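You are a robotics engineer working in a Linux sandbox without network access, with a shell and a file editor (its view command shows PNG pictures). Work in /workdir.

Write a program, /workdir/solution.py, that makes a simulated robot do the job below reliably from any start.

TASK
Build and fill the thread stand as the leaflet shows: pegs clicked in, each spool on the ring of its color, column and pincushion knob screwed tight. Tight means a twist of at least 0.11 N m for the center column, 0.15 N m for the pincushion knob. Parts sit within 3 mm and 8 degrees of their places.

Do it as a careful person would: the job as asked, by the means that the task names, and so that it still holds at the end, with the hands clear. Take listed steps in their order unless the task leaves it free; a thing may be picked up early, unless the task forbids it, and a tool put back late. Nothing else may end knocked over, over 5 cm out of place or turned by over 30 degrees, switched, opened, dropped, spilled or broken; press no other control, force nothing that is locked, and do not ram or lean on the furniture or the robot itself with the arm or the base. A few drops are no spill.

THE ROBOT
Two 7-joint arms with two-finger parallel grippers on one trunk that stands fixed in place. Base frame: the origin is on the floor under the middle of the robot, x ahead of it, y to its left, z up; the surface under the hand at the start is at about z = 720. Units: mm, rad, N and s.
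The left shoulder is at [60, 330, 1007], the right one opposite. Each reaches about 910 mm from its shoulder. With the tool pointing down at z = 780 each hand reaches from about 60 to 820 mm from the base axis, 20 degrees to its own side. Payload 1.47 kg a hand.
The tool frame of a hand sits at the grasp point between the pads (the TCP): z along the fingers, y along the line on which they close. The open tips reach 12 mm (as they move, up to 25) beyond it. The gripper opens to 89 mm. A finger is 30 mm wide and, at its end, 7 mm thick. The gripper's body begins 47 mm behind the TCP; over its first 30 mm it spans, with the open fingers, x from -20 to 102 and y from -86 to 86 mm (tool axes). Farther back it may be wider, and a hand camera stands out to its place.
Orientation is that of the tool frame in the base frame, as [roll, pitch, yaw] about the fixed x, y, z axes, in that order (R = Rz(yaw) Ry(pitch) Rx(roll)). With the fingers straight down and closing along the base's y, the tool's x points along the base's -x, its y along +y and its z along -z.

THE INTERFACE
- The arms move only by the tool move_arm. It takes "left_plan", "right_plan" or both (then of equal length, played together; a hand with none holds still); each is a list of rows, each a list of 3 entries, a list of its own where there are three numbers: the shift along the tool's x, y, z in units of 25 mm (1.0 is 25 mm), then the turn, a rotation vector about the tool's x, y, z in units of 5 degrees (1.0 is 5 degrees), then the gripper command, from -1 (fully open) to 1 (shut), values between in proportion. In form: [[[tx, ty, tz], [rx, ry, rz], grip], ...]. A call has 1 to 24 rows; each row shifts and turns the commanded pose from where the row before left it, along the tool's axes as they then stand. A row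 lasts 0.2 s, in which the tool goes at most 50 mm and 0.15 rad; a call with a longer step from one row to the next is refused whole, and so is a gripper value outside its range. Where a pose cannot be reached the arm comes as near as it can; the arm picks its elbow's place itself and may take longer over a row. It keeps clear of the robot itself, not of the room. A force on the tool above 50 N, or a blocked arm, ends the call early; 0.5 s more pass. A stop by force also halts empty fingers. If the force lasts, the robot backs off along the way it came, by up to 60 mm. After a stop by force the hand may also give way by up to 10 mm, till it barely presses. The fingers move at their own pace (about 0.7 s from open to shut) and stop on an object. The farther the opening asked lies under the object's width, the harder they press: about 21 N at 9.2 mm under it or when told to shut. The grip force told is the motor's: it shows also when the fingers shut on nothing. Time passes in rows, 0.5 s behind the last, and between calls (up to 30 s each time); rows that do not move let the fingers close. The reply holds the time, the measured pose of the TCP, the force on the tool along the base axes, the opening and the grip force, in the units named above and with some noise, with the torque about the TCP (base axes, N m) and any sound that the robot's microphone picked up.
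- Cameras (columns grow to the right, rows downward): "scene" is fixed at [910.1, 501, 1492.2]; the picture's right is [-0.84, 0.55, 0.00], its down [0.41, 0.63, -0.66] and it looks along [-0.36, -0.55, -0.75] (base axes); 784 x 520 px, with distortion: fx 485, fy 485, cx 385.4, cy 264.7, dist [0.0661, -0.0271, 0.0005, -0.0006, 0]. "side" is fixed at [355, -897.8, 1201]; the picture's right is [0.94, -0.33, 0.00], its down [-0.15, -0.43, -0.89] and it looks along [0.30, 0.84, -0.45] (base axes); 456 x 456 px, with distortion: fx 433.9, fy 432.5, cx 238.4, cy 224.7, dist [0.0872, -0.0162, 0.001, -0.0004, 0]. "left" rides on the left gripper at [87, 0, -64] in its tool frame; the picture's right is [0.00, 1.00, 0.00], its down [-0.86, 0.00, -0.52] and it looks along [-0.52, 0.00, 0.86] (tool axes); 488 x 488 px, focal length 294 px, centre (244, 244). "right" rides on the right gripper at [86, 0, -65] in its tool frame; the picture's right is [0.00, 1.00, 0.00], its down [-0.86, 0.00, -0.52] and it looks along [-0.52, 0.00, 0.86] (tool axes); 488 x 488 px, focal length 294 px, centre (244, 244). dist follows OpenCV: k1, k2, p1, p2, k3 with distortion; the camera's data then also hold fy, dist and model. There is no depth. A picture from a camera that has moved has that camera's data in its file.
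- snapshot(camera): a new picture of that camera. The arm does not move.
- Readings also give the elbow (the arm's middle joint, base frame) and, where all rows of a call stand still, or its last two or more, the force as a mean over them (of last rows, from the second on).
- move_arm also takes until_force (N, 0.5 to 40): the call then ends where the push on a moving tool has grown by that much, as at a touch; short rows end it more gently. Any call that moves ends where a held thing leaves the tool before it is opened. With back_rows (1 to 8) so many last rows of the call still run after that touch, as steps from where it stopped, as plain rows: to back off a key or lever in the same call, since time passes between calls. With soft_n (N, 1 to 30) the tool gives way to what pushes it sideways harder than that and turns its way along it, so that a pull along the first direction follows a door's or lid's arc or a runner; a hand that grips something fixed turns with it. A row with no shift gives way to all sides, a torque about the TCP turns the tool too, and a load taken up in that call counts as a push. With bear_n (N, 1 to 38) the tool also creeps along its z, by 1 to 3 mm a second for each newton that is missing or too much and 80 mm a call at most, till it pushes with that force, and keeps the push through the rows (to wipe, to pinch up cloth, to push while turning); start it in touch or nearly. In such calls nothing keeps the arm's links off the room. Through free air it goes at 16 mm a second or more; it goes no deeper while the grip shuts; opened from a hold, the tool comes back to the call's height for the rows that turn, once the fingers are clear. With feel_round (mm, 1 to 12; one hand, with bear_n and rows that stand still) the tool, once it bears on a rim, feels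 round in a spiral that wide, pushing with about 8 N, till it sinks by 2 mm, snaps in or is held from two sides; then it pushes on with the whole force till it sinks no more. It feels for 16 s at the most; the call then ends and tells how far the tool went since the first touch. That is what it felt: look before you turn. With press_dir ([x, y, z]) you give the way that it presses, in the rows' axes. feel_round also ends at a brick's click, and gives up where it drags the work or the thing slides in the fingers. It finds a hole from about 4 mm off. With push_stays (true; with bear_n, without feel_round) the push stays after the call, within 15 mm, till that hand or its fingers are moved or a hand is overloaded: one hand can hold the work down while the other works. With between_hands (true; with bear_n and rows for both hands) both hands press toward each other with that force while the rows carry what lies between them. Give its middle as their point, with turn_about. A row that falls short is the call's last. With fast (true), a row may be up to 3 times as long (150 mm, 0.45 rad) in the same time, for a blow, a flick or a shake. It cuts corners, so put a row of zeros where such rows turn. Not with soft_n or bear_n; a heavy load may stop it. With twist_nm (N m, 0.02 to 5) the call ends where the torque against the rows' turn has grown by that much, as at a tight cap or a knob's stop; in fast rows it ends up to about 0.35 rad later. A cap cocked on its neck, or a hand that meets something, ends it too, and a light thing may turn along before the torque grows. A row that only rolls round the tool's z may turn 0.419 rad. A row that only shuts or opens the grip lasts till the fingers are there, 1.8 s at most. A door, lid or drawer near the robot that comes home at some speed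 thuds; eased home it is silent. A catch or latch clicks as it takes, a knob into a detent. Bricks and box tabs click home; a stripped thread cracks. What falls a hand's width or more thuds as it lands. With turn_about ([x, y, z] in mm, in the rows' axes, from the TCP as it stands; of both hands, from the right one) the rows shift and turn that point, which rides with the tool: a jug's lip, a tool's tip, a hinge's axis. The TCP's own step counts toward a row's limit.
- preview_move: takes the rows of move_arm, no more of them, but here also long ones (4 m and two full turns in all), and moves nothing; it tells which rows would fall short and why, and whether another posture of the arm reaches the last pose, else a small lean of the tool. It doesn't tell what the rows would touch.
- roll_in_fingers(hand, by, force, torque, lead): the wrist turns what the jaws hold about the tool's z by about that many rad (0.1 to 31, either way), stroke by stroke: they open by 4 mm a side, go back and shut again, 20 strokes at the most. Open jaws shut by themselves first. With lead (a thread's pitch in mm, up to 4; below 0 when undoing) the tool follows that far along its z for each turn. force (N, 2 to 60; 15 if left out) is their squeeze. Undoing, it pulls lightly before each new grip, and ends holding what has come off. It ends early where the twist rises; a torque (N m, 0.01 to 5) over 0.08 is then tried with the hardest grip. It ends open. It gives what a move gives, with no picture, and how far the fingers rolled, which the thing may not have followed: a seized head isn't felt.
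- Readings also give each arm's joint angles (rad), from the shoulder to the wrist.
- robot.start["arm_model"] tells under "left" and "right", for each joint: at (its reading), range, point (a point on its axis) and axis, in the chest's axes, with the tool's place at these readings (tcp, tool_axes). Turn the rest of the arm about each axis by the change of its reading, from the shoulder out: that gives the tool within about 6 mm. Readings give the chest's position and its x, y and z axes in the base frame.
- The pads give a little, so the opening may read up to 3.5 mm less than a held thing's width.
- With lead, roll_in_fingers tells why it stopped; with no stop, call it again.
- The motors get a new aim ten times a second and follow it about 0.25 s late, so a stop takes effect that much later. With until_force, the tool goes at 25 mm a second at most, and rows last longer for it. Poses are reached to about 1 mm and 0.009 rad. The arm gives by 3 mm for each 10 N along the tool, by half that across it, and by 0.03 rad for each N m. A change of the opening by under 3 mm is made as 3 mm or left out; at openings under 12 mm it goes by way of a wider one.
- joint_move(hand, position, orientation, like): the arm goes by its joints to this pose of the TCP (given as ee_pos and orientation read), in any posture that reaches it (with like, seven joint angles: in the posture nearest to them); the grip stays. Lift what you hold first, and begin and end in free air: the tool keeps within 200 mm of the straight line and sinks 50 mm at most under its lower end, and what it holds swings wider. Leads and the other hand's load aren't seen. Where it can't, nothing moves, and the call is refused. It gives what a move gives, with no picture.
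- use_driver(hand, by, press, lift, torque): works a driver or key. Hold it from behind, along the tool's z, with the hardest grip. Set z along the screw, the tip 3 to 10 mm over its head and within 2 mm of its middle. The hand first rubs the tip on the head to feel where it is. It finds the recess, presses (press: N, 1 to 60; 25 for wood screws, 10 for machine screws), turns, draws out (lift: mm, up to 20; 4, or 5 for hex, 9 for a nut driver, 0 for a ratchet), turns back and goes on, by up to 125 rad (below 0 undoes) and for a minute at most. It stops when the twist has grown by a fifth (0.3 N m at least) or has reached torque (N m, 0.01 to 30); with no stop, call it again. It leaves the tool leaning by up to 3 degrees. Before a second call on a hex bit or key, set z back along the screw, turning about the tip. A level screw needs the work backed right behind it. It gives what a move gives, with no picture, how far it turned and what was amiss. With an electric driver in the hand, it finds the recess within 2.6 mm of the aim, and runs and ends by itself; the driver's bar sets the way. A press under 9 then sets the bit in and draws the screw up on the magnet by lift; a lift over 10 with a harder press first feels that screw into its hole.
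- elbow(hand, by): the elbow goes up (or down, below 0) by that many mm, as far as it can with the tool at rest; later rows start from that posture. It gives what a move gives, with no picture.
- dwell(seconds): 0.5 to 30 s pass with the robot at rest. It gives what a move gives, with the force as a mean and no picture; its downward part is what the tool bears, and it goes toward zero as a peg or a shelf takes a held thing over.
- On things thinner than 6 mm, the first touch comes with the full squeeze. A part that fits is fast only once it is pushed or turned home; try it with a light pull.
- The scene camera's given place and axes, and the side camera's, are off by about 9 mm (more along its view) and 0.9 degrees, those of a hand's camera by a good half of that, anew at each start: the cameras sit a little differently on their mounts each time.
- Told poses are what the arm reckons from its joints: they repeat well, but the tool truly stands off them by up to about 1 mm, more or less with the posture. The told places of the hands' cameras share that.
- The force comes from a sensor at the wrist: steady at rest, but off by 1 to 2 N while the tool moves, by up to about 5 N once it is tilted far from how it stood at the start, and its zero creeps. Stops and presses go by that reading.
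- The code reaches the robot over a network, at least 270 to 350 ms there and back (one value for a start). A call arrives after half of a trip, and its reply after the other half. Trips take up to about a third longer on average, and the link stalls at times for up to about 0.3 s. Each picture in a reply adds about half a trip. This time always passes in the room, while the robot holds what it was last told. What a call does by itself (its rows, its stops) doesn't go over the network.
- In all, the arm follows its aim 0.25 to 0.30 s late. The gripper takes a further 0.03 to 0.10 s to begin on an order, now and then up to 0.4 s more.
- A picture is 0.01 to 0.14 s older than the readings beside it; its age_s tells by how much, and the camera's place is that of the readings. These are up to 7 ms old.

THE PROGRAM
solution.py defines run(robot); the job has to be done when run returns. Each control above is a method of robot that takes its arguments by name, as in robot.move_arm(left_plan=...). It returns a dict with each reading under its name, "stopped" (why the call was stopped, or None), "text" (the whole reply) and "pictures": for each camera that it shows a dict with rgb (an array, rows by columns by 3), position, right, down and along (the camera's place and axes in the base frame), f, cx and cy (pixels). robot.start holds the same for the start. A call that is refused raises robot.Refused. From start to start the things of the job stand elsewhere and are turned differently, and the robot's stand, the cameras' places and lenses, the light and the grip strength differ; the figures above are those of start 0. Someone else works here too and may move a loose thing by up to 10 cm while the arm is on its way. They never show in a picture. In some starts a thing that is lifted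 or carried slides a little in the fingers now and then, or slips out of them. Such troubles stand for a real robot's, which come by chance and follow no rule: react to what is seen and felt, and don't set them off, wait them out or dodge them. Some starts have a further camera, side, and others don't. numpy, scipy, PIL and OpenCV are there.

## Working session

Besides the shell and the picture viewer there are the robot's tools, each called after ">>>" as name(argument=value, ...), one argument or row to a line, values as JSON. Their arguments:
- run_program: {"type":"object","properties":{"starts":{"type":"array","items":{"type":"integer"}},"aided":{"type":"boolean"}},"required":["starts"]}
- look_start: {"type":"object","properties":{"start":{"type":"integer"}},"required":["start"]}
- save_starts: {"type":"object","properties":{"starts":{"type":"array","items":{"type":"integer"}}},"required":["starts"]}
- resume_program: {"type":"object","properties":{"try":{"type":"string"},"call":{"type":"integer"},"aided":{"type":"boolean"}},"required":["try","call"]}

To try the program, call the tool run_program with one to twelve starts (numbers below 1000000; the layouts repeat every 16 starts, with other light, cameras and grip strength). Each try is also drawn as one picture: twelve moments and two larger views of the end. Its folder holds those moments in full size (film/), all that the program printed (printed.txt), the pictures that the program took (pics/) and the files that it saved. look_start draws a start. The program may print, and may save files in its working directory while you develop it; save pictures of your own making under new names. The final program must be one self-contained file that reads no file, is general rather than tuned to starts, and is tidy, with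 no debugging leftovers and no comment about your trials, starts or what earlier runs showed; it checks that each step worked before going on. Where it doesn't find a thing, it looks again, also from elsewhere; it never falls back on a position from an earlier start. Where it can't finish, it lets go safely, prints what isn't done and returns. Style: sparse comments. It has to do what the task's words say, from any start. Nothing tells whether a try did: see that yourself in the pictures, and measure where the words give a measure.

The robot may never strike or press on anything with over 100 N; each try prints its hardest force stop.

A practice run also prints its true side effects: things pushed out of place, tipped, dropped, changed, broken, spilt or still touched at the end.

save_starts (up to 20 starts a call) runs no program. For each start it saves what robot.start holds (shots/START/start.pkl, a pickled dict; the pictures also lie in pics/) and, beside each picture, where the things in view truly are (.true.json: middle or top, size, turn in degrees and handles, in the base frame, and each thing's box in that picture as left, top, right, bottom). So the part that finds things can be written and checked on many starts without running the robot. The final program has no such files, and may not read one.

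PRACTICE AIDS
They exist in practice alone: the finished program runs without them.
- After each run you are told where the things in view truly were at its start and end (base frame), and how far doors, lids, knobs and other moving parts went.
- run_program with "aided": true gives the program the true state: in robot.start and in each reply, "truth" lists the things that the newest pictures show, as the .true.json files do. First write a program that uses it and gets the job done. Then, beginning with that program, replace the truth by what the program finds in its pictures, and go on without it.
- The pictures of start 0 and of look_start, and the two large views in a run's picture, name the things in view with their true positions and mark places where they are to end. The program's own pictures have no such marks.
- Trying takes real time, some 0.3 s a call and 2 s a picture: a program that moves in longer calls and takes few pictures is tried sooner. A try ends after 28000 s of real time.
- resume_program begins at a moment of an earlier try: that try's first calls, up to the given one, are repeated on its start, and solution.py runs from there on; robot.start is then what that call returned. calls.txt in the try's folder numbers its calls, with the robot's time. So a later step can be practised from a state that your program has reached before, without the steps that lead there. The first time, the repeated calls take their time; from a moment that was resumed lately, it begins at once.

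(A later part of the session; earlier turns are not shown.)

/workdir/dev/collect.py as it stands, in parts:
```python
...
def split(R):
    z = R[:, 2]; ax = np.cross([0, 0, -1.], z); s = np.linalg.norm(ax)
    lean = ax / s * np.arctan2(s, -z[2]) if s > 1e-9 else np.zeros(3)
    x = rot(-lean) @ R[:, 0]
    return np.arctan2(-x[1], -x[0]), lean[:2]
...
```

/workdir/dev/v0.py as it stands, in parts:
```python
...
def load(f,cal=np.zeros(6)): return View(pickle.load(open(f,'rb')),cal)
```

```bash
cd /workdir; ls runs; for r in runs/0*; do echo $r; tail -1 $r/printed.txt | cut -c1-150; done; grep -h "reach" runs/00[5-9]*/printed.txt runs/01*/printed.txt | cut -c1-330 | head -20
```

```text
002_start0
003_start2
004_start2
005_start1
005_start11
005_start12
005_start15
005_start4
005_start5
005_start7
005_start8
runs/002_start0
chest axes: [[1.0, 0.0001, 0.0], [-0.0001, 1.0, 0.0], [0.0, 0.0, 1.0]]
runs/003_start2
    | left hand out of reach, approached as far as the arm can: row 1 (row 1: joint 7 at its end (1 is at the shoulder); short by 21.0 mm and 0.07 rad
runs/004_start2
go [ 643.6 -128.2  860. ] right [642.8, -129.5, 860.6] [-3.14, 0.0, -3.14] F [-0.1, 0.2, 0.2] T [-0.02, -0.01, -0.01] w 44.1 0.0 None clock 94.5
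runs/005_start1
go {'left': [450.0, 400.0, 950.0, 1.5, 0.0, 0.0]} 7 92.4 wall 3.1 129 [] [[0.649, -0.312, -0.77, 2.32, -0.246, 1.065, -1.623]]
runs/005_start11
go {'left': [450.0, 400.0, 950.0, 1.5, 0.0, 0.0]} 8 93.1 wall 2.4 130 [] [[0.857, -0.4, -0.953, 2.318, -0.356, 1.094, -1.532]]
runs/005_start12
go {'left': [450.0, 400.0, 950.0, 1.5, 0.0, 0.0]} 8 100.3 wall 2.5 151 [] [[0.885, -0.428, -0.967, 2.32, -0.391, 1.103, -1.494]]
runs/005_start15
go {'left': [450.0, 400.0, 950.0, 1.5, 0.0, 0.0]} 5 106.7 wall 1.9 159 [] [[-0.087, -0.225, -0.086, 2.332, -0.023, 1.033, -1.805]]
runs/005_start4
go {'left': [450.0, 400.0, 950.0, 1.5, 0.0, 0.0]} 9 90.0 wall 2.6 144 [] [[0.644, -0.309, -0.766, 2.321, -0.243, 1.063, -1.623]]
runs/005_start5
go {'left': [450.0, 400.0, 950.0, 1.5, 0.0, 0.0]} 7 97.9 wall 2.2 130 [] [[0.649, -0.316, -0.77, 2.321, -0.255, 1.065, -1.613]]
runs/005_start7
go {'left': [450.0, 400.0, 950.0, 1.5, 0.0, 0.0]} 7 95.0 wall 2.9 135 [] [[0.794, -0.367, -0.895, 2.318, -0.323, 1.082, -1.552]]
runs/005_start8
go {'left': [450.0, 400.0, 950.0, 1.5, 0.0, 0.0]} 6 94.0 wall 2.8 148 [] [[0.757, -0.356, -0.859, 2.32, -0.307, 1.079, -1.566]]
go {'right': [667.82, 1.27, 875.11, -0.54, -0.0, -0.0]} 6 18.9 wall 3.3 30 ['right hand out of reach, approached as far as the arm can: row 6 (row 6: joint 1 at its end (1 is at the shoulder); short by 7.0 mm and 0.122 rad)'] [[3.058, -1.37, -1.578, 1.04, -1.433, 1.625, -1.758]]
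go {'right': [686.03, -7.23, 840.83, -1.24, -0.0, -0.0]} 7 20.5 wall 1.6 34 ['right hand out of reach, approached as far as the arm can: row 1 (row 1: joint 1 at its end (1 is at the shoulder); short by 4.0 mm and 0.087 rad)'] [[3.06, -1.368, -1.581, 1.04, -1.433, 1.623, -1.721]]
go {'right': [696.95, -9.97, 850.48, -1.94, 0.09, -0.04]} 11 22.8 wall 2.1 37 ['right hand out of reach, approached as far as the arm can: row 4 (row 4: joint 1 at its end (1 is at the shoulder); short by 2.0 mm and 0.07 rad)'] [[3.061, -1.412, -1.536, 0.991, -1.47, 1.627, -1.285]]grep: runs/01*/printed.txt: No such file or directory
```

```bash
cd /workdir; ls; ls dev tmp runs; cat dev/collect.py
```

```text
dev
pics
runs
shots
solution.py
start0
tmp
dev:
base0.py
cal0.py
collect.py
fing.py
meas0.py
meas1.py
sheet.py
tri.py
v0.py

runs:
002_start0
003_start2
004_start2
005_start1
005_start11
005_start12
005_start15
005_start4
005_start5
005_start7
005_start8

tmp:
a.png
b.png
cal2r.npy
leaf0.png
leaf1.png
leaf2.png
leaf3.png
leaf4.png
leaf5.png
leaf6.png
scenes0.png
scenes1.png
scenes2.png
scenes3.png
import time, pickle, os
import numpy as np, cv2
from scipy.spatial.transform import Rotation as Rot
DOWN = np.diag([-1.0, 1.0, -1.0]); SIDE = {'left': 1, 'right': -1}
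CAM = np.array([87., 0, -64]); LOOK = np.array([-0.516, 0, 0.857])
def rot(v): return Rot.from_rotvec(v).as_matrix()
def frame(yaw, lean): return rot([lean[0], lean[1], 0]) @ rot([0, 0, yaw]) @ DOWN
def pitched(yaw, pitch): return pitch * np.array([np.sin(yaw), -np.cos(yaw)])
def split(R):
    z = R[:, 2]; ax = np.cross([0, 0, -1.], z); s = np.linalg.norm(ax)
    lean = ax / s * np.arctan2(s, -z[2]) if s > 1e-9 else np.zeros(3)
    x = rot(-lean) @ R[:, 0]
    return np.arctan2(-x[1], -x[0]), lean[:2]
def az(h, p): return np.arctan2(p[1] - 330 * SIDE[h], p[0] - 60)
def stretch(h, p, R):
    w = p - 247 * R[:, 2] - [60, 330 * SIDE[h], 1007]
    a = w @ R[:, 2]
    return np.hypot(a, np.sqrt(max(w @ w - a * a, 0)) - 76)
class Bot:
    def __init__(s, robot):
        s.r = robot; s.last = robot.start; s.aim = {}; s.grip = {'left': -1., 'right': -1.}
        for h in SIDE: s.sync(h)
        s.t0 = time.time()
    def sync(s, h):
        p = np.array(s.last[h + '_ee_pos']); yaw, lean = split(Rot.from_euler('xyz', s.last[h + '_orientation']).as_matrix())
        guess = az(h, p) + SIDE[h] * (np.pi + s.last[h + '_joint angles'][6] - 0.2)
        yaw += 2 * np.pi * np.round((guess - yaw) / (2 * np.pi))
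        s.aim[h] = np.r_[p, yaw, lean]
    def go(s, **goals):
        n = 1
        for h, g in goals.items():
            d = g - s.aim[h]
            n = max(n, int(np.ceil(max(np.linalg.norm(d[:3]) / 47, np.linalg.norm(d[3:]) / 0.135))))
        plans = {}
        for h, g in goals.items():
            q = np.linspace(s.aim[h], g, n + 1); Rs = [frame(a[3], a[4:]) for a in q]
            plans[h + '_plan'] = [[(Rs[i].T @ (q[i + 1, :3] - q[i, :3]) / 25).tolist(), (Rot.from_matrix(Rs[i].T @ Rs[i + 1]).as_rotvec(degrees=True) / 5).tolist(), s.grip[h]] for i in range(n)]
        for i in range(0, n, 24):
            t = time.time()
            s.last = s.r.move_arm(**{k: v[i:i + 24] for k, v in plans.items()})
            extra = [l for l in s.last['text'].split('\n') if 'reach' in l or 'stop' in l]
            print('go', {h: g.round(2).tolist() for h, g in goals.items()}, n, s.last['clock'], 'wall %.1f %.0f' % (time.time() - t, time.time() - s.t0), extra, [s.last[h + '_joint angles'] for h in goals])
            if extra: break
        for h in goals: s.sync(h)
    def snap(s, h, name):
        t = time.time()
        r = s.r.snapshot(camera=h); pic = dict(r['pictures'][h]); pic['truth'] = r.get('truth'); pic['hand'] = h
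        pic['reading'] = {k: v for k, v in s.last.items() if k.startswith(h)}
        pickle.dump(pic, open(name + '.pkl', 'wb')); print('snap', name, 'wall %.1f' % (time.time() - t))
        return pic
    def viewpose(s, h, P, dist, rho, pitch):
        yaw = az(h, P) + SIDE[h] * rho; lean = pitched(yaw, pitch); R = frame(yaw, lean)
        p = np.array(P, float) - R @ (CAM + dist * LOOK)
        back = np.array([np.cos(az(h, P)), np.sin(az(h, P)), 0])
        while stretch(h, p, R) > 635: p -= 3 * back
        p[2] = max(p[2], 840)
        return np.r_[p, yaw, lean]

def run(robot):
    b = Bot(robot); pics = []
    def sp(h, x, y):
        yaw = az(h, [x, y]) + SIDE[h] * 0.25
        yaw = max(yaw, 0) if h == 'left' else min(yaw, 0)
        return np.r_[x, y, 985, yaw, pitched(yaw, 0.15 if x > 600 else 0)]
    for k, (x, yr, yl) in enumerate([(470, -430, 130), (660, -430, 130), (660, -130, 430), (470, -130, 430)]):
        b.go(right=sp('right', x, yr), left=sp('left', x, yl))
        for h in SIDE: pics.append(b.snap(h, f'survey_{h}{k}'))
    T = {}
    for p in pics:
        for t in p['truth']: T[(t['name'], tuple(t['centre']))] = t
    T = list(T.values())
    B = np.mean([t['centre'] for t in T if t['name'] == 'spool peg'], 0); B = np.array([B[0] + 95, B[1], 742])
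    best = (0, None)
    for p in pics:
        hsv = cv2.cvtColor(p['rgb'], cv2.COLOR_RGB2HSV)
        m = ((hsv[..., 0] > 155) & (hsv[..., 0] < 176) & (hsv[..., 1] > 50) & (hsv[..., 1] < 150) & (hsv[..., 2] > 80)).astype(np.uint8)
        m = cv2.morphologyEx(m, cv2.MORPH_OPEN, np.ones((7, 7)))
        n, _, st, ce = cv2.connectedComponentsWithStats(m)
        for i in range(1, n):
            d = (ce[i, 0] - 244) / 294 * np.array(p['right']) + (ce[i, 1] - 244) / 294 * np.array(p['down']) + np.array(p['along'])
            P = np.array(p['position']) + d * (752 - p['position'][2]) / d[2]
            if st[i, 4] > best[0] and P[0] < B[0] + 230: best = (st[i, 4], P)
    if best[1] is not None: T.append({'name': 'knob', 'centre': best[1].tolist(), 'tilt': 90})
    print(B, best)
    for h in ('right', 'left'):
        for k, (d, rho, pitch) in enumerate([(190, .3, .3), (230, 1.0, 0), (190, 1.7, 0), (200, 2.4, -.1), (190, 3.1, -.35)]):
            b.go(**{h: b.viewpose(h, B, d, rho, pitch)}); b.snap(h, f'cal_{h}{k}')
        mine = [t for t in T if (t['centre'][1] > B[1]) == (h == 'left')]
        seen = set(); pick = []
        for t in sorted(mine, key=lambda t: -t['tilt']):
            kind = t['name'].split()[-1]
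            if kind not in seen or t['tilt'] > 3 or t['centre'][2] < 730: pick.append(t); seen.add(kind)
        pick.sort(key=lambda t: abs(t['centre'][1] - B[1]))
        for rho, pitch, seq in [(3.1, -.15, pick), (1.7, 0, pick[::-1])]:
            for t in seq:
                b.go(**{h: b.viewpose(h, t['centre'], 190, rho, pitch)})
                b.snap(h, 'hover_%s_%s%d_%d' % (h, t['name'].split()[-1], pick.index(t), rho))
        b.go(**{h: np.r_[450, 400 * SIDE[h], 950, SIDE[h] * 1.5, 0, 0]})
```

```bash
cd /workdir; cat dev/v0.py; echo ------; cat dev/cal0.py; echo ------; cat dev/base0.py; echo -----; cat dev/meas0.py
```

```text
import pickle, numpy as np, cv2
from scipy.spatial.transform import Rotation as Rot
from scipy.optimize import least_squares
from scipy import ndimage as ndi
def orth(M):
    u,s,v=np.linalg.svd(M); return u@v
class View:
    def __init__(s,pic,cal=np.zeros(6)):
        s.rgb=pic['rgb']; s.f=pic['f']; s.c=np.array([pic['cx'],pic['cy']])
        s.p0=np.array(pic['position'],float); s.R0=orth(np.array([pic['right'],pic['down'],pic['along']],float).T)
        s.set(cal); s.im=cv2.GaussianBlur(s.rgb.astype(np.float32),(0,0),0.7); s.k1=0
    def set(s,cal):
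        s.p=s.p0+s.R0@cal[:3]; s.R=s.R0@Rot.from_rotvec(cal[3:6]).as_matrix()
    def proj(s,P):
        q=(np.asarray(P)-s.p)@s.R
        x=q[...,:2]/q[...,2:]
        x=x*(1+s.k1*(x**2).sum(-1,keepdims=True))
        return x*s.f+s.c
    def ray(s,uv):
        x=(np.asarray(uv,float)-s.c)/s.f
        d=np.concatenate([x,np.ones(x.shape[:-1]+(1,))],-1)@s.R.T
        return d/np.linalg.norm(d,axis=-1,keepdims=True)
    def onz(s,uv,z):
        d=s.ray(uv); return s.p+d*((z-s.p[2])/d[...,2:])
    def sample(s,uv):
        uv=np.asarray(uv,np.float32); sh=uv.shape[:-1]
        return np.stack([ndi.map_coordinates(s.im[...,k],[uv[...,1].ravel(),uv[...,0].ravel()],order=1,mode='nearest').reshape(sh) for k in range(3)],-1)
    def edges(s,uv,n,L):
        t=np.arange(-L,L+.01,.5)
        pr=s.sample(uv[:,None]+t[None,:,None]*n[:,None])
        g=np.linalg.norm(pr[:,4:]-pr[:,:-4],axis=-1); tt=t[2:-2]
        i=np.clip(g.argmax(1),1,len(tt)-2); a=np.arange(len(i))
        d=0.5*(g[a,i-1]-g[a,i+1])/(g[a,i-1]-2*g[a,i]+g[a,i+1]-1e-6)
        return uv+(tt[i]+np.clip(d,-1,1)*.5)[:,None]*n,g[a,i]
def circle(c,r,n=48):
    a=np.arange(n)*2*np.pi/n
    return np.asarray(c)+r*np.c_[np.cos(a),np.sin(a),0*a]
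def normals(uv):
    t=np.roll(uv,-1,0)-np.roll(uv,1,0); n=np.c_[t[:,1],-t[:,0]]
    return n/np.linalg.norm(n,axis=1,keepdims=True)
def load(f,cal=np.zeros(6)): return View(pickle.load(open(f,'rb')),cal)
------
import sys; sys.path.insert(0,'dev')
from v0 import *
V=[load(f'runs/003_start2/cal{i}.pkl') for i in range(9)]
def rings(x): 
    a=x[9]+np.arange(6)*np.pi/3
    return np.c_[x[6]+x[10]*np.cos(a),x[7]+x[10]*np.sin(a),x[8]+0*a]
x=np.r_[np.zeros(6),650,-65,741,np.pi/6,62,20, 0, 0]
# init from dark holes
obs=[]
for v in V:
    g=v.im.sum(-1); 
    uv=v.proj(rings(x)); o=[]
    dog=cv2.GaussianBlur(g,(0,0),2.5)-cv2.GaussianBlur(g,(0,0),7)
    for u in uv:
        u=np.round(u).astype(int); w=dog[u[1]-18:u[1]+19,u[0]-18:u[0]+19]
        j=np.unravel_index(w.argmin(),w.shape); o.append([u[0]-18+j[1],u[1]-18+j[0]])
    obs.append(np.array(o))
def r0(y):
    out=[]
    for v,o in zip(V,obs):
        v.set(y); out.append((v.proj(rings(y))-o).ravel())
    return np.r_[np.concatenate(out),y[11:]-x[11:]]
x=least_squares(r0,x,loss='soft_l1').x; print(x.round(3), np.abs(r0(x)).mean())
for free in (0,1):
  for it in range(3):
    obs=[]
    for v in V:
        v.set(x); o=[]
        for c in rings(x):
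            uv=v.proj(circle(c,x[11])); n=normals(uv); e,g=v.edges(uv,n,3); ok=np.linalg.norm(circle(c,x[11])[:,:2]-x[6:8],axis=1)<75; o.append((e,n*ok[:,None]))
        obs.append(o)
    def r1(y):
        out=[]
        for v,o in zip(V,obs):
            v.set(y); v.f=293.8+y[12]; v.k1=y[13]
            for c,(e,n) in zip(rings(y),o):
                out.append(((v.proj(circle(c,y[11]))-e)*n).sum(1))
        return np.r_[np.concatenate(out),y[12:]*(1e-3 if free else 1e4)]
    x=least_squares(r1,x,loss='soft_l1',f_scale=.3).x
  print(x.round(4), np.abs(r1(x)).mean())
  # per view base shift
  for v,o in zip(V,obs):
    def r2(d):
        return np.concatenate([((v.proj(circle(c+d,x[11]))-e)*n).sum(1) for c,(e,n) in zip(rings(x),o)])
    r=least_squares(r2,np.zeros(3),loss='soft_l1',f_scale=.3); print(r.x.round(2),np.abs(r.fun).mean().round(3))
  if not free: np.save('tmp/cal2r.npy',x)
------
import time, pickle, os
import numpy as np
from scipy.spatial.transform import Rotation as Rot
from PIL import Image

def pose_of(r, hand):
    return np.array(r[hand + '_ee_pos'], float), Rot.from_euler('xyz', r[hand + '_orientation']).as_matrix()

def down(yaw=0.0, pitch=0.0):
    R0 = np.diag([-1.0, 1.0, -1.0])
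    return Rot.from_euler('z', yaw).as_matrix() @ Rot.from_euler('y', -pitch).as_matrix() @ R0

class Bot:
    def __init__(s, robot):
        s.r = robot
        s.last = robot.start
        s.grip = {'left': -1.0, 'right': -1.0}
        s.cmd = {h: pose_of(s.last, h) for h in s.grip}
        s.n = 0
    def pose(s, h):
        return pose_of(s.last, h)
    def rows(s, p, R, pts, grip, step=45.0, turn=0.14):
        out = []
        for q, Q in pts:
            rv = Rot.from_matrix(R.T @ Q).as_rotvec()
            n = int(max(1, np.ceil(np.linalg.norm(q - p) / step), np.ceil(np.linalg.norm(rv) / turn)))
            d = (q - p) / n
            for i in range(n):
                out.append([list(map(float, R.T @ d / 25)), list(map(float, np.degrees(rv / n) / 5)), float(grip)])
                R = R @ Rot.from_rotvec(rv / n).as_matrix()
            p = q
        return out
    def show(s, tag, h):
        r = s.last
        print(tag, h, r[h + '_ee_pos'], r[h + '_orientation'], 'F', r[h + '_ft_force'], 'T', r[h + '_wrist_torque'], 'w', r[h + '_gripper_width'], r[h + '_grip_force'], r['stopped'], 'clock', r['clock'])
        std = ('clock', 'left_', 'right_', 'chest', 'left joints', 'right joints')
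        for l in r['text'].split('\n'):
            if not l.startswith(std): print('    |', l)
    def go(s, h, p, R=None, grip=None, step=45.0, still=0, **kw):
        p0, R0 = s.cmd[h]
        if grip is not None: s.grip[h] = grip
        p = np.array(p, float); R = R0 if R is None else R
        rows = s.rows(p0, R0, [(p, R)], s.grip[h], step) + [[[0,0,0],[0,0,0],s.grip[h]]] * still
        s.cmd[h] = (p, R)
        while rows:
            s.last = s.r.move_arm(**{h + '_plan': rows[:24]}, **kw)
            rows = rows[24:]
            s.show('go %s' % np.round(p, 1), h)
            if s.last['stopped']: break
        if s.last['stopped'] or np.linalg.norm(s.pose(h)[0] - p) > 6: s.cmd[h] = s.pose(h)
        return s.last
    def snap(s, cam, name):
        r = s.r.snapshot(camera=cam)
        pic = dict(r['pictures'][cam])
        pic['reply'] = {k: v for k, v in r.items() if k != 'pictures'}
        pic['cam'] = cam
        if cam + '_ee_pos' in r:
            s.last = r
            s.show('snap ' + name, cam)
        pickle.dump(pic, open(name + '.pkl', 'wb'))
        Image.fromarray(pic['rgb']).save(name + '.png')
        return pic
    def view(s, h, P, dist, yaw, pitch, name, **kw):
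        R = down(yaw, pitch)
        c = np.array(P, float) - dist * (R @ np.array([-0.52, 0, 0.86]))
        s.go(h, c - R @ np.array([87, 0, -64]), R, still=2, **kw)
        return s.snap(h, name)
-----
import sys; sys.path.insert(0,'dev')
from v0 import *
x=np.load('tmp/cal2r.npy')
R='runs/003_start2/'
def fitc(names,c,r,L=4,free=(1,1,1,1),mask=None):
    V=[load(R+n+'.pkl',x) if isinstance(n,str) else n for n in names]
    y=np.r_[c,r].astype(float); y0=y.copy()
    for it in range(4):
        obs=[]
        for v in V:
            uv=v.proj(circle(y[:3],y[3])); n=normals(uv); e,g=v.edges(uv,n,L if it<2 else 2.5); obs.append((e,n))
        def f(y): return np.r_[np.concatenate([((v.proj(circle(y[:3],y[3]))-e)*n).sum(1) for v,(e,n) in zip(V,obs)]),(y-y0)*np.where(free,1e-3,1e3)]
        r=least_squares(f,y,loss='cauchy',f_scale=.3); y=r.x
    print(names,y.round(2),np.median(np.abs(r.fun)).round(2)); return y
if __name__=='__main__':
    print('blue'); fitc(['peg0','peg1','spool0','bob0'],[607,-334,770],15); fitc(['peg0','peg1','spool0','bob0'],[607,-334,770],4.2,3)
    print('orange'); fitc(['peg0','peg1','cal0'],[592,-213,770],15)
    print('red'); fitc(['peg0','peg1','spool0'],[512,-357,770],15)
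    print('bob'); fitc(['peg1','spool0','bob0','col0'],[681,-391,738],10.3); fitc(['spool0','bob0','col0'],[681,-391,738],3.1,3)
    print('peg'); fitc(['peg0','peg1','spool0'],[550,-265,792],3.5,3)
    print('holder'); fitc(['peg0','peg1','spool0'],[550,-265,740],12,4)
    print('hole'); fitc([f'cal{i}' for i in range(1,9)],[643.7,-128,741.5],3.6,2.5)
    print('base'); fitc([f'cal{i}' for i in range(1,9)],[643.7,-65.9,738],88,4)
    print('stud'); fitc([f'cal{i}' for i in range(1,9)],[643.7,-65.9,753],2.5,3)
```

View /workdir/start0/pics/000_scene.png

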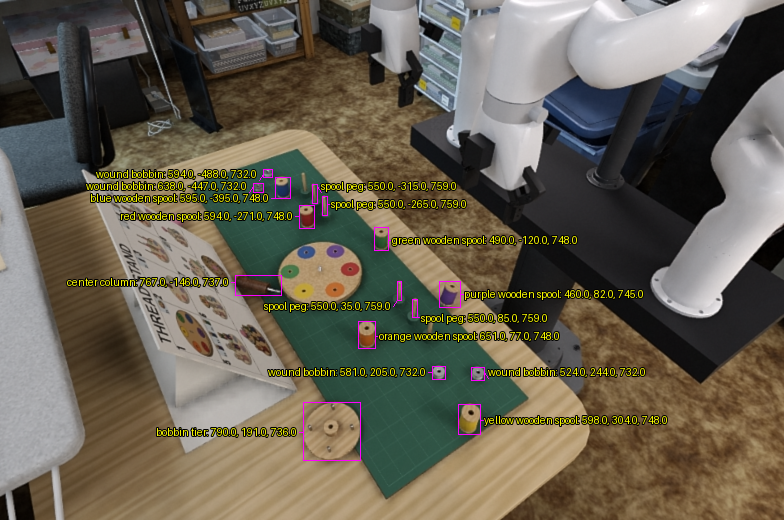

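```bash
cd /workdir; cat dev/sheet.py; ls runs/005_start1 runs/005_start1/pics | head -90; cat > dev/psheet.py <<'E'
import sys, pickle, numpy as np, cv2
a=sys.argv[1:]; out,cols,sc=a[0],int(a[1]),float(a[2]); ims=[]
for f in a[3:]:
    im=pickle.load(open(f,'rb'))['rgb'][...,::-1].copy()
    im=cv2.resize(im,None,fx=sc,fy=sc,interpolation=cv2.INTER_AREA if sc<1 else cv2.INTER_CUBIC)
    cv2.putText(im,f.split('/')[-2].split('_')[-1]+' '+f.split('/')[-1][:-4],(3,12),0,.42,(0,255,255),1); ims.append(im)
while len(ims)%cols: ims.append(ims[0]*0)
cv2.imwrite(out,np.vstack([np.hstack(ims[i:i+cols]) for i in range(0,len(ims),cols)]))
E
python3 dev/psheet.py tmp/a.png 4 0.9 runs/005_start1/survey_left{0,1,2,3}.pkl runs/005_start1/survey_right{0,1,2,3}.pkl runs/005_start7/survey_left{0,1,2,3}.pkl runs/005_start7/survey_right{0,1,2,3}.pkl
```

```text
import sys, numpy as np
from PIL import Image, ImageDraw
def sheet(files, out, cols=3, scale=1.0, crop=None):
    ims=[]
    for f in files:
        im=Image.open(f).convert('RGB') if isinstance(f,str) else Image.fromarray(f)
        if crop: im=im.crop(crop)
        if scale!=1: im=im.resize((int(im.width*scale),int(im.height*scale)),Image.LANCZOS)
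        if isinstance(f,str): ImageDraw.Draw(im).text((3,3),f.split('/')[-1],fill=(255,255,0))
        ims.append(im)
    w=max(i.width for i in ims); h=max(i.height for i in ims)
    rows=(len(ims)+cols-1)//cols
    S=Image.new('RGB',(w*min(cols,len(ims)),h*rows))
    for k,i in enumerate(ims): S.paste(i,((k%cols)*w,(k//cols)*h))
    S.save(out)
if __name__=='__main__':
    crop=None
    a=sys.argv[1:]
    if a[0].startswith('crop='): crop=tuple(map(int,a[0][5:].split(','))); a=a[1:]
    sheet(a[3:],a[0],int(a[1]),float(a[2]),crop)
runs/005_start1:
cal_left0.pkl
cal_left1.pkl
cal_left2.pkl
cal_left3.pkl
cal_left4.pkl
cal_right0.pkl
cal_right1.pkl
cal_right2.pkl
cal_right3.pkl
cal_right4.pkl
calls.txt
film
film.png
hover_left_bobbin2_1.pkl
hover_left_bobbin2_3.pkl
hover_left_peg0_1.pkl
hover_left_peg0_3.pkl
hover_left_spool1_1.pkl
hover_left_spool1_3.pkl
hover_left_tier3_1.pkl
hover_left_tier3_3.pkl
hover_right_bobbin4_1.pkl
hover_right_bobbin4_3.pkl
hover_right_column1_1.pkl
hover_right_column1_3.pkl
hover_right_knob2_1.pkl
hover_right_knob2_3.pkl
hover_right_peg0_1.pkl
hover_right_peg0_3.pkl
hover_right_spool3_1.pkl
hover_right_spool3_3.pkl
pics
printed.txt
solution.py
survey_left0.pkl
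survey_left1.pkl
survey_left2.pkl
survey_left3.pkl
survey_right0.pkl
survey_right1.pkl
survey_right2.pkl
survey_right3.pkl

runs/005_start1/pics:
000_left.json
000_left.png
000_right.json
000_right.png
000_scene.json
000_scene.png
000_side.json
000_side.png
002_left.json
002_left.png
003_right.json
003_right.png
005_left.json
005_left.png
006_right.json
006_right.png
009_left.json
009_left.png
010_right.json
010_right.png
013_left.json
013_left.png
014_right.json
014_right.png
016_right.json
016_right.png
019_right.json
019_right.png
021_right.json
021_right.png
024_right.json
024_right.png
026_right.json
026_right.png
028_right.json
028_right.png
031_right.json
031_right.png
033_right.json
033_right.png
036_right.json
036_right.png
038_right.json
038_right.png
041_right.json
```

View /workdir/tmp/a.png

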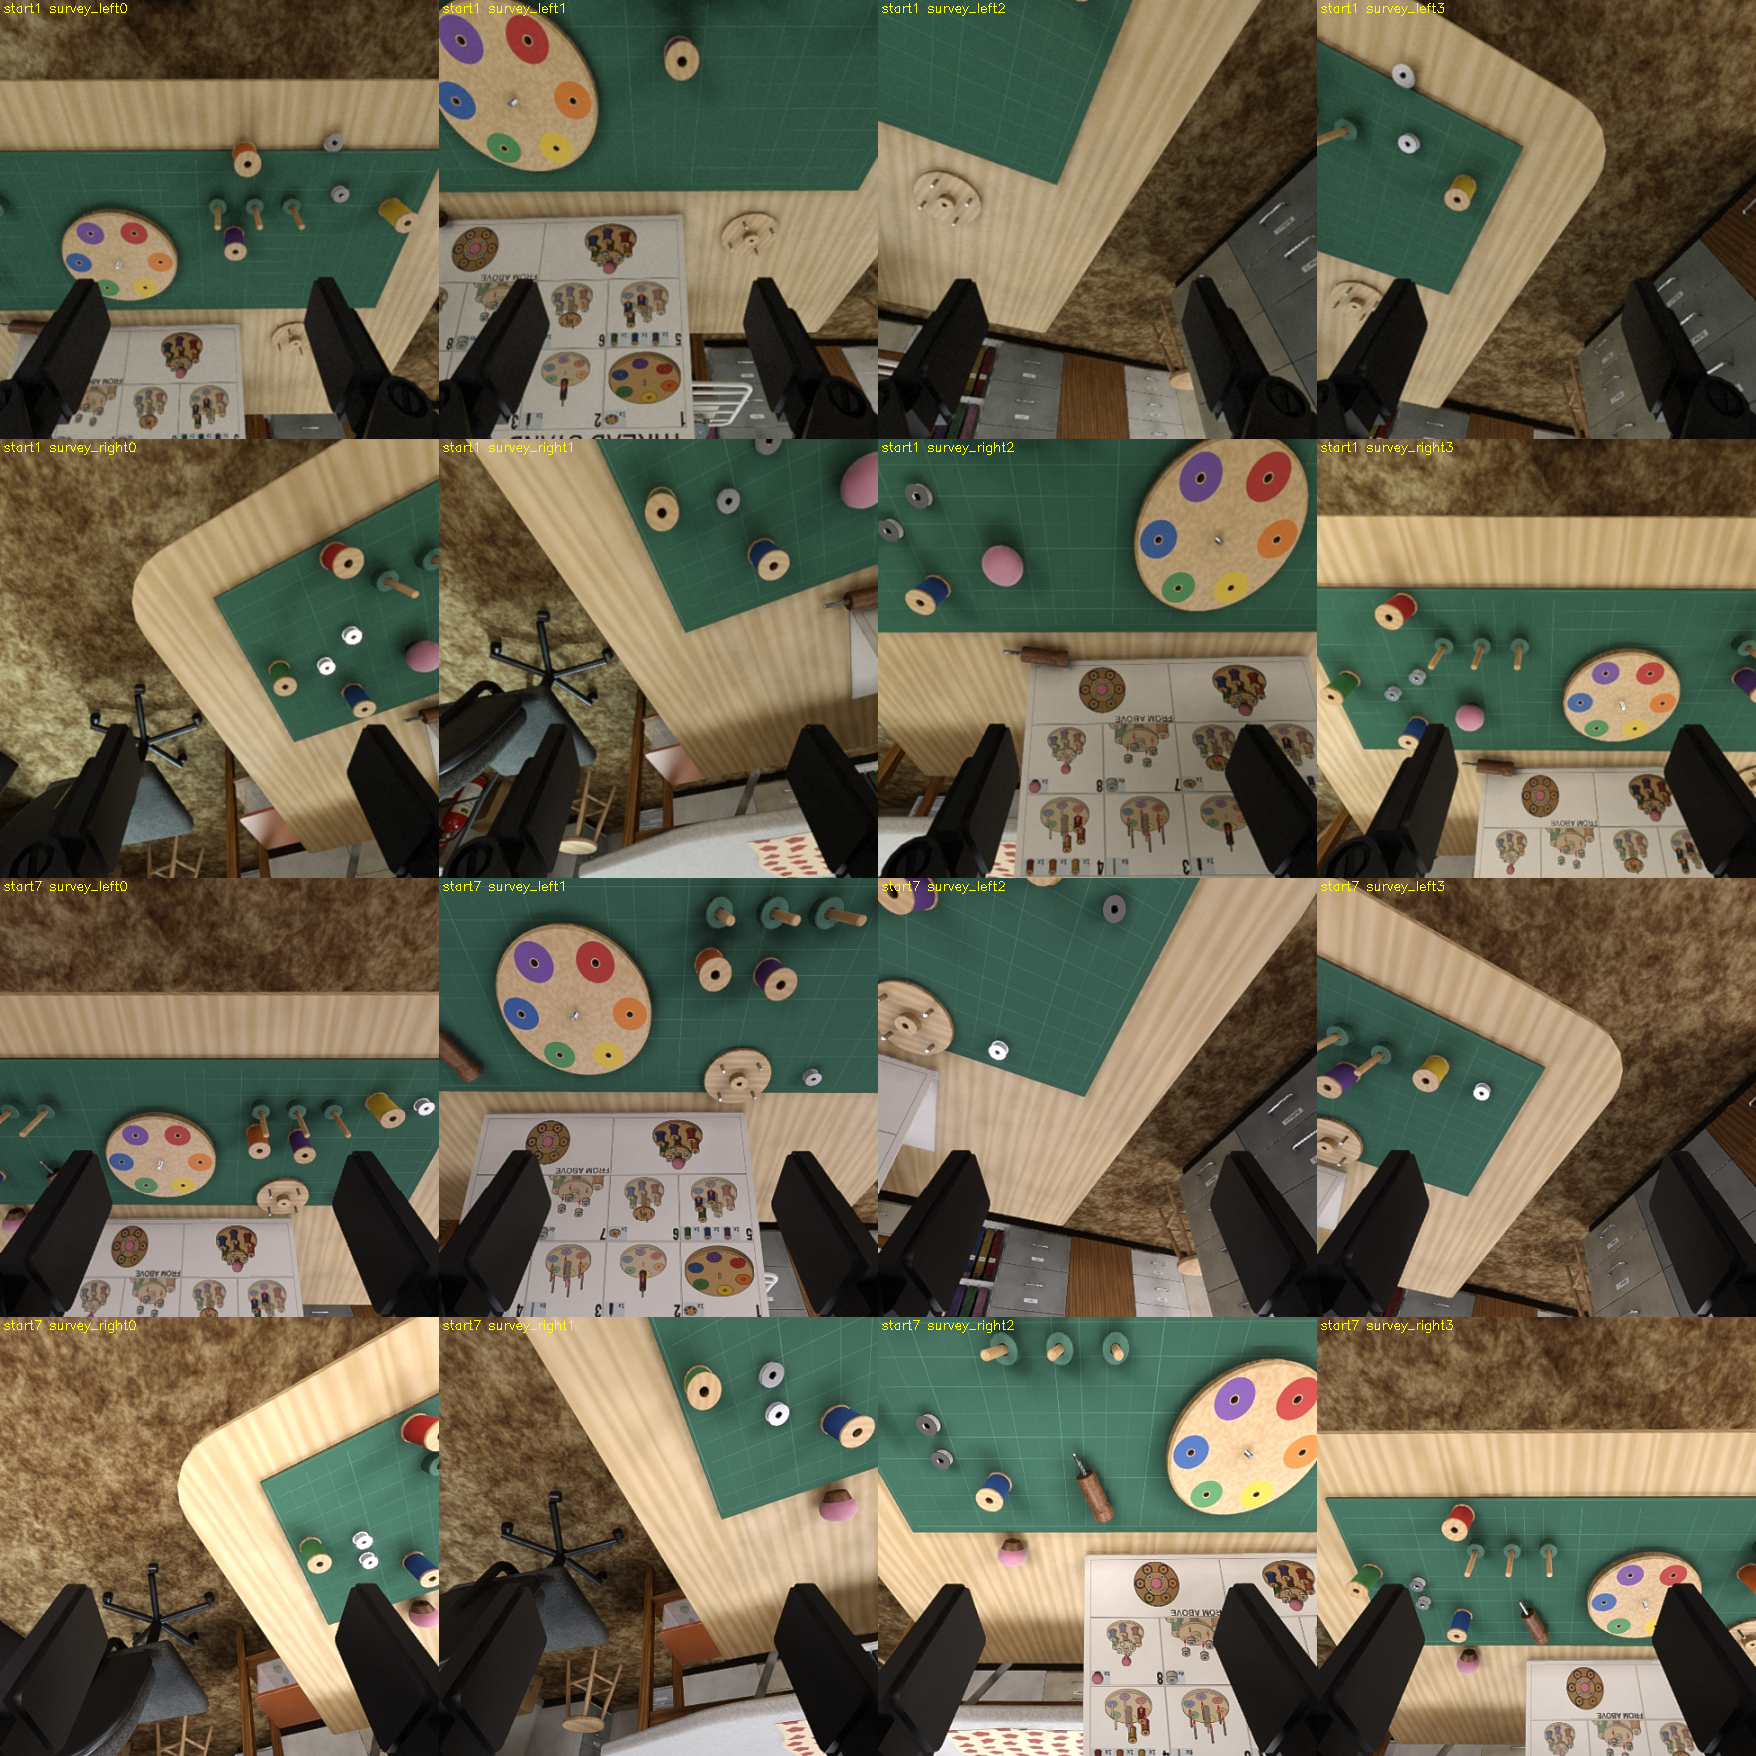

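```bash
cd /workdir; python3 dev/psheet.py tmp/a.png 4 0.9 runs/005_start{1,4,7,11}/hover_*_tier*.pkl runs/005_start{1,7,11,5}/hover_*_knob*.pkl; python3 dev/psheet.py tmp/b.png 4 0.9 runs/005_start{1,4,5,7,8,11,12,15}/hover_*_column*.pkl
```

```text
(no output)
```

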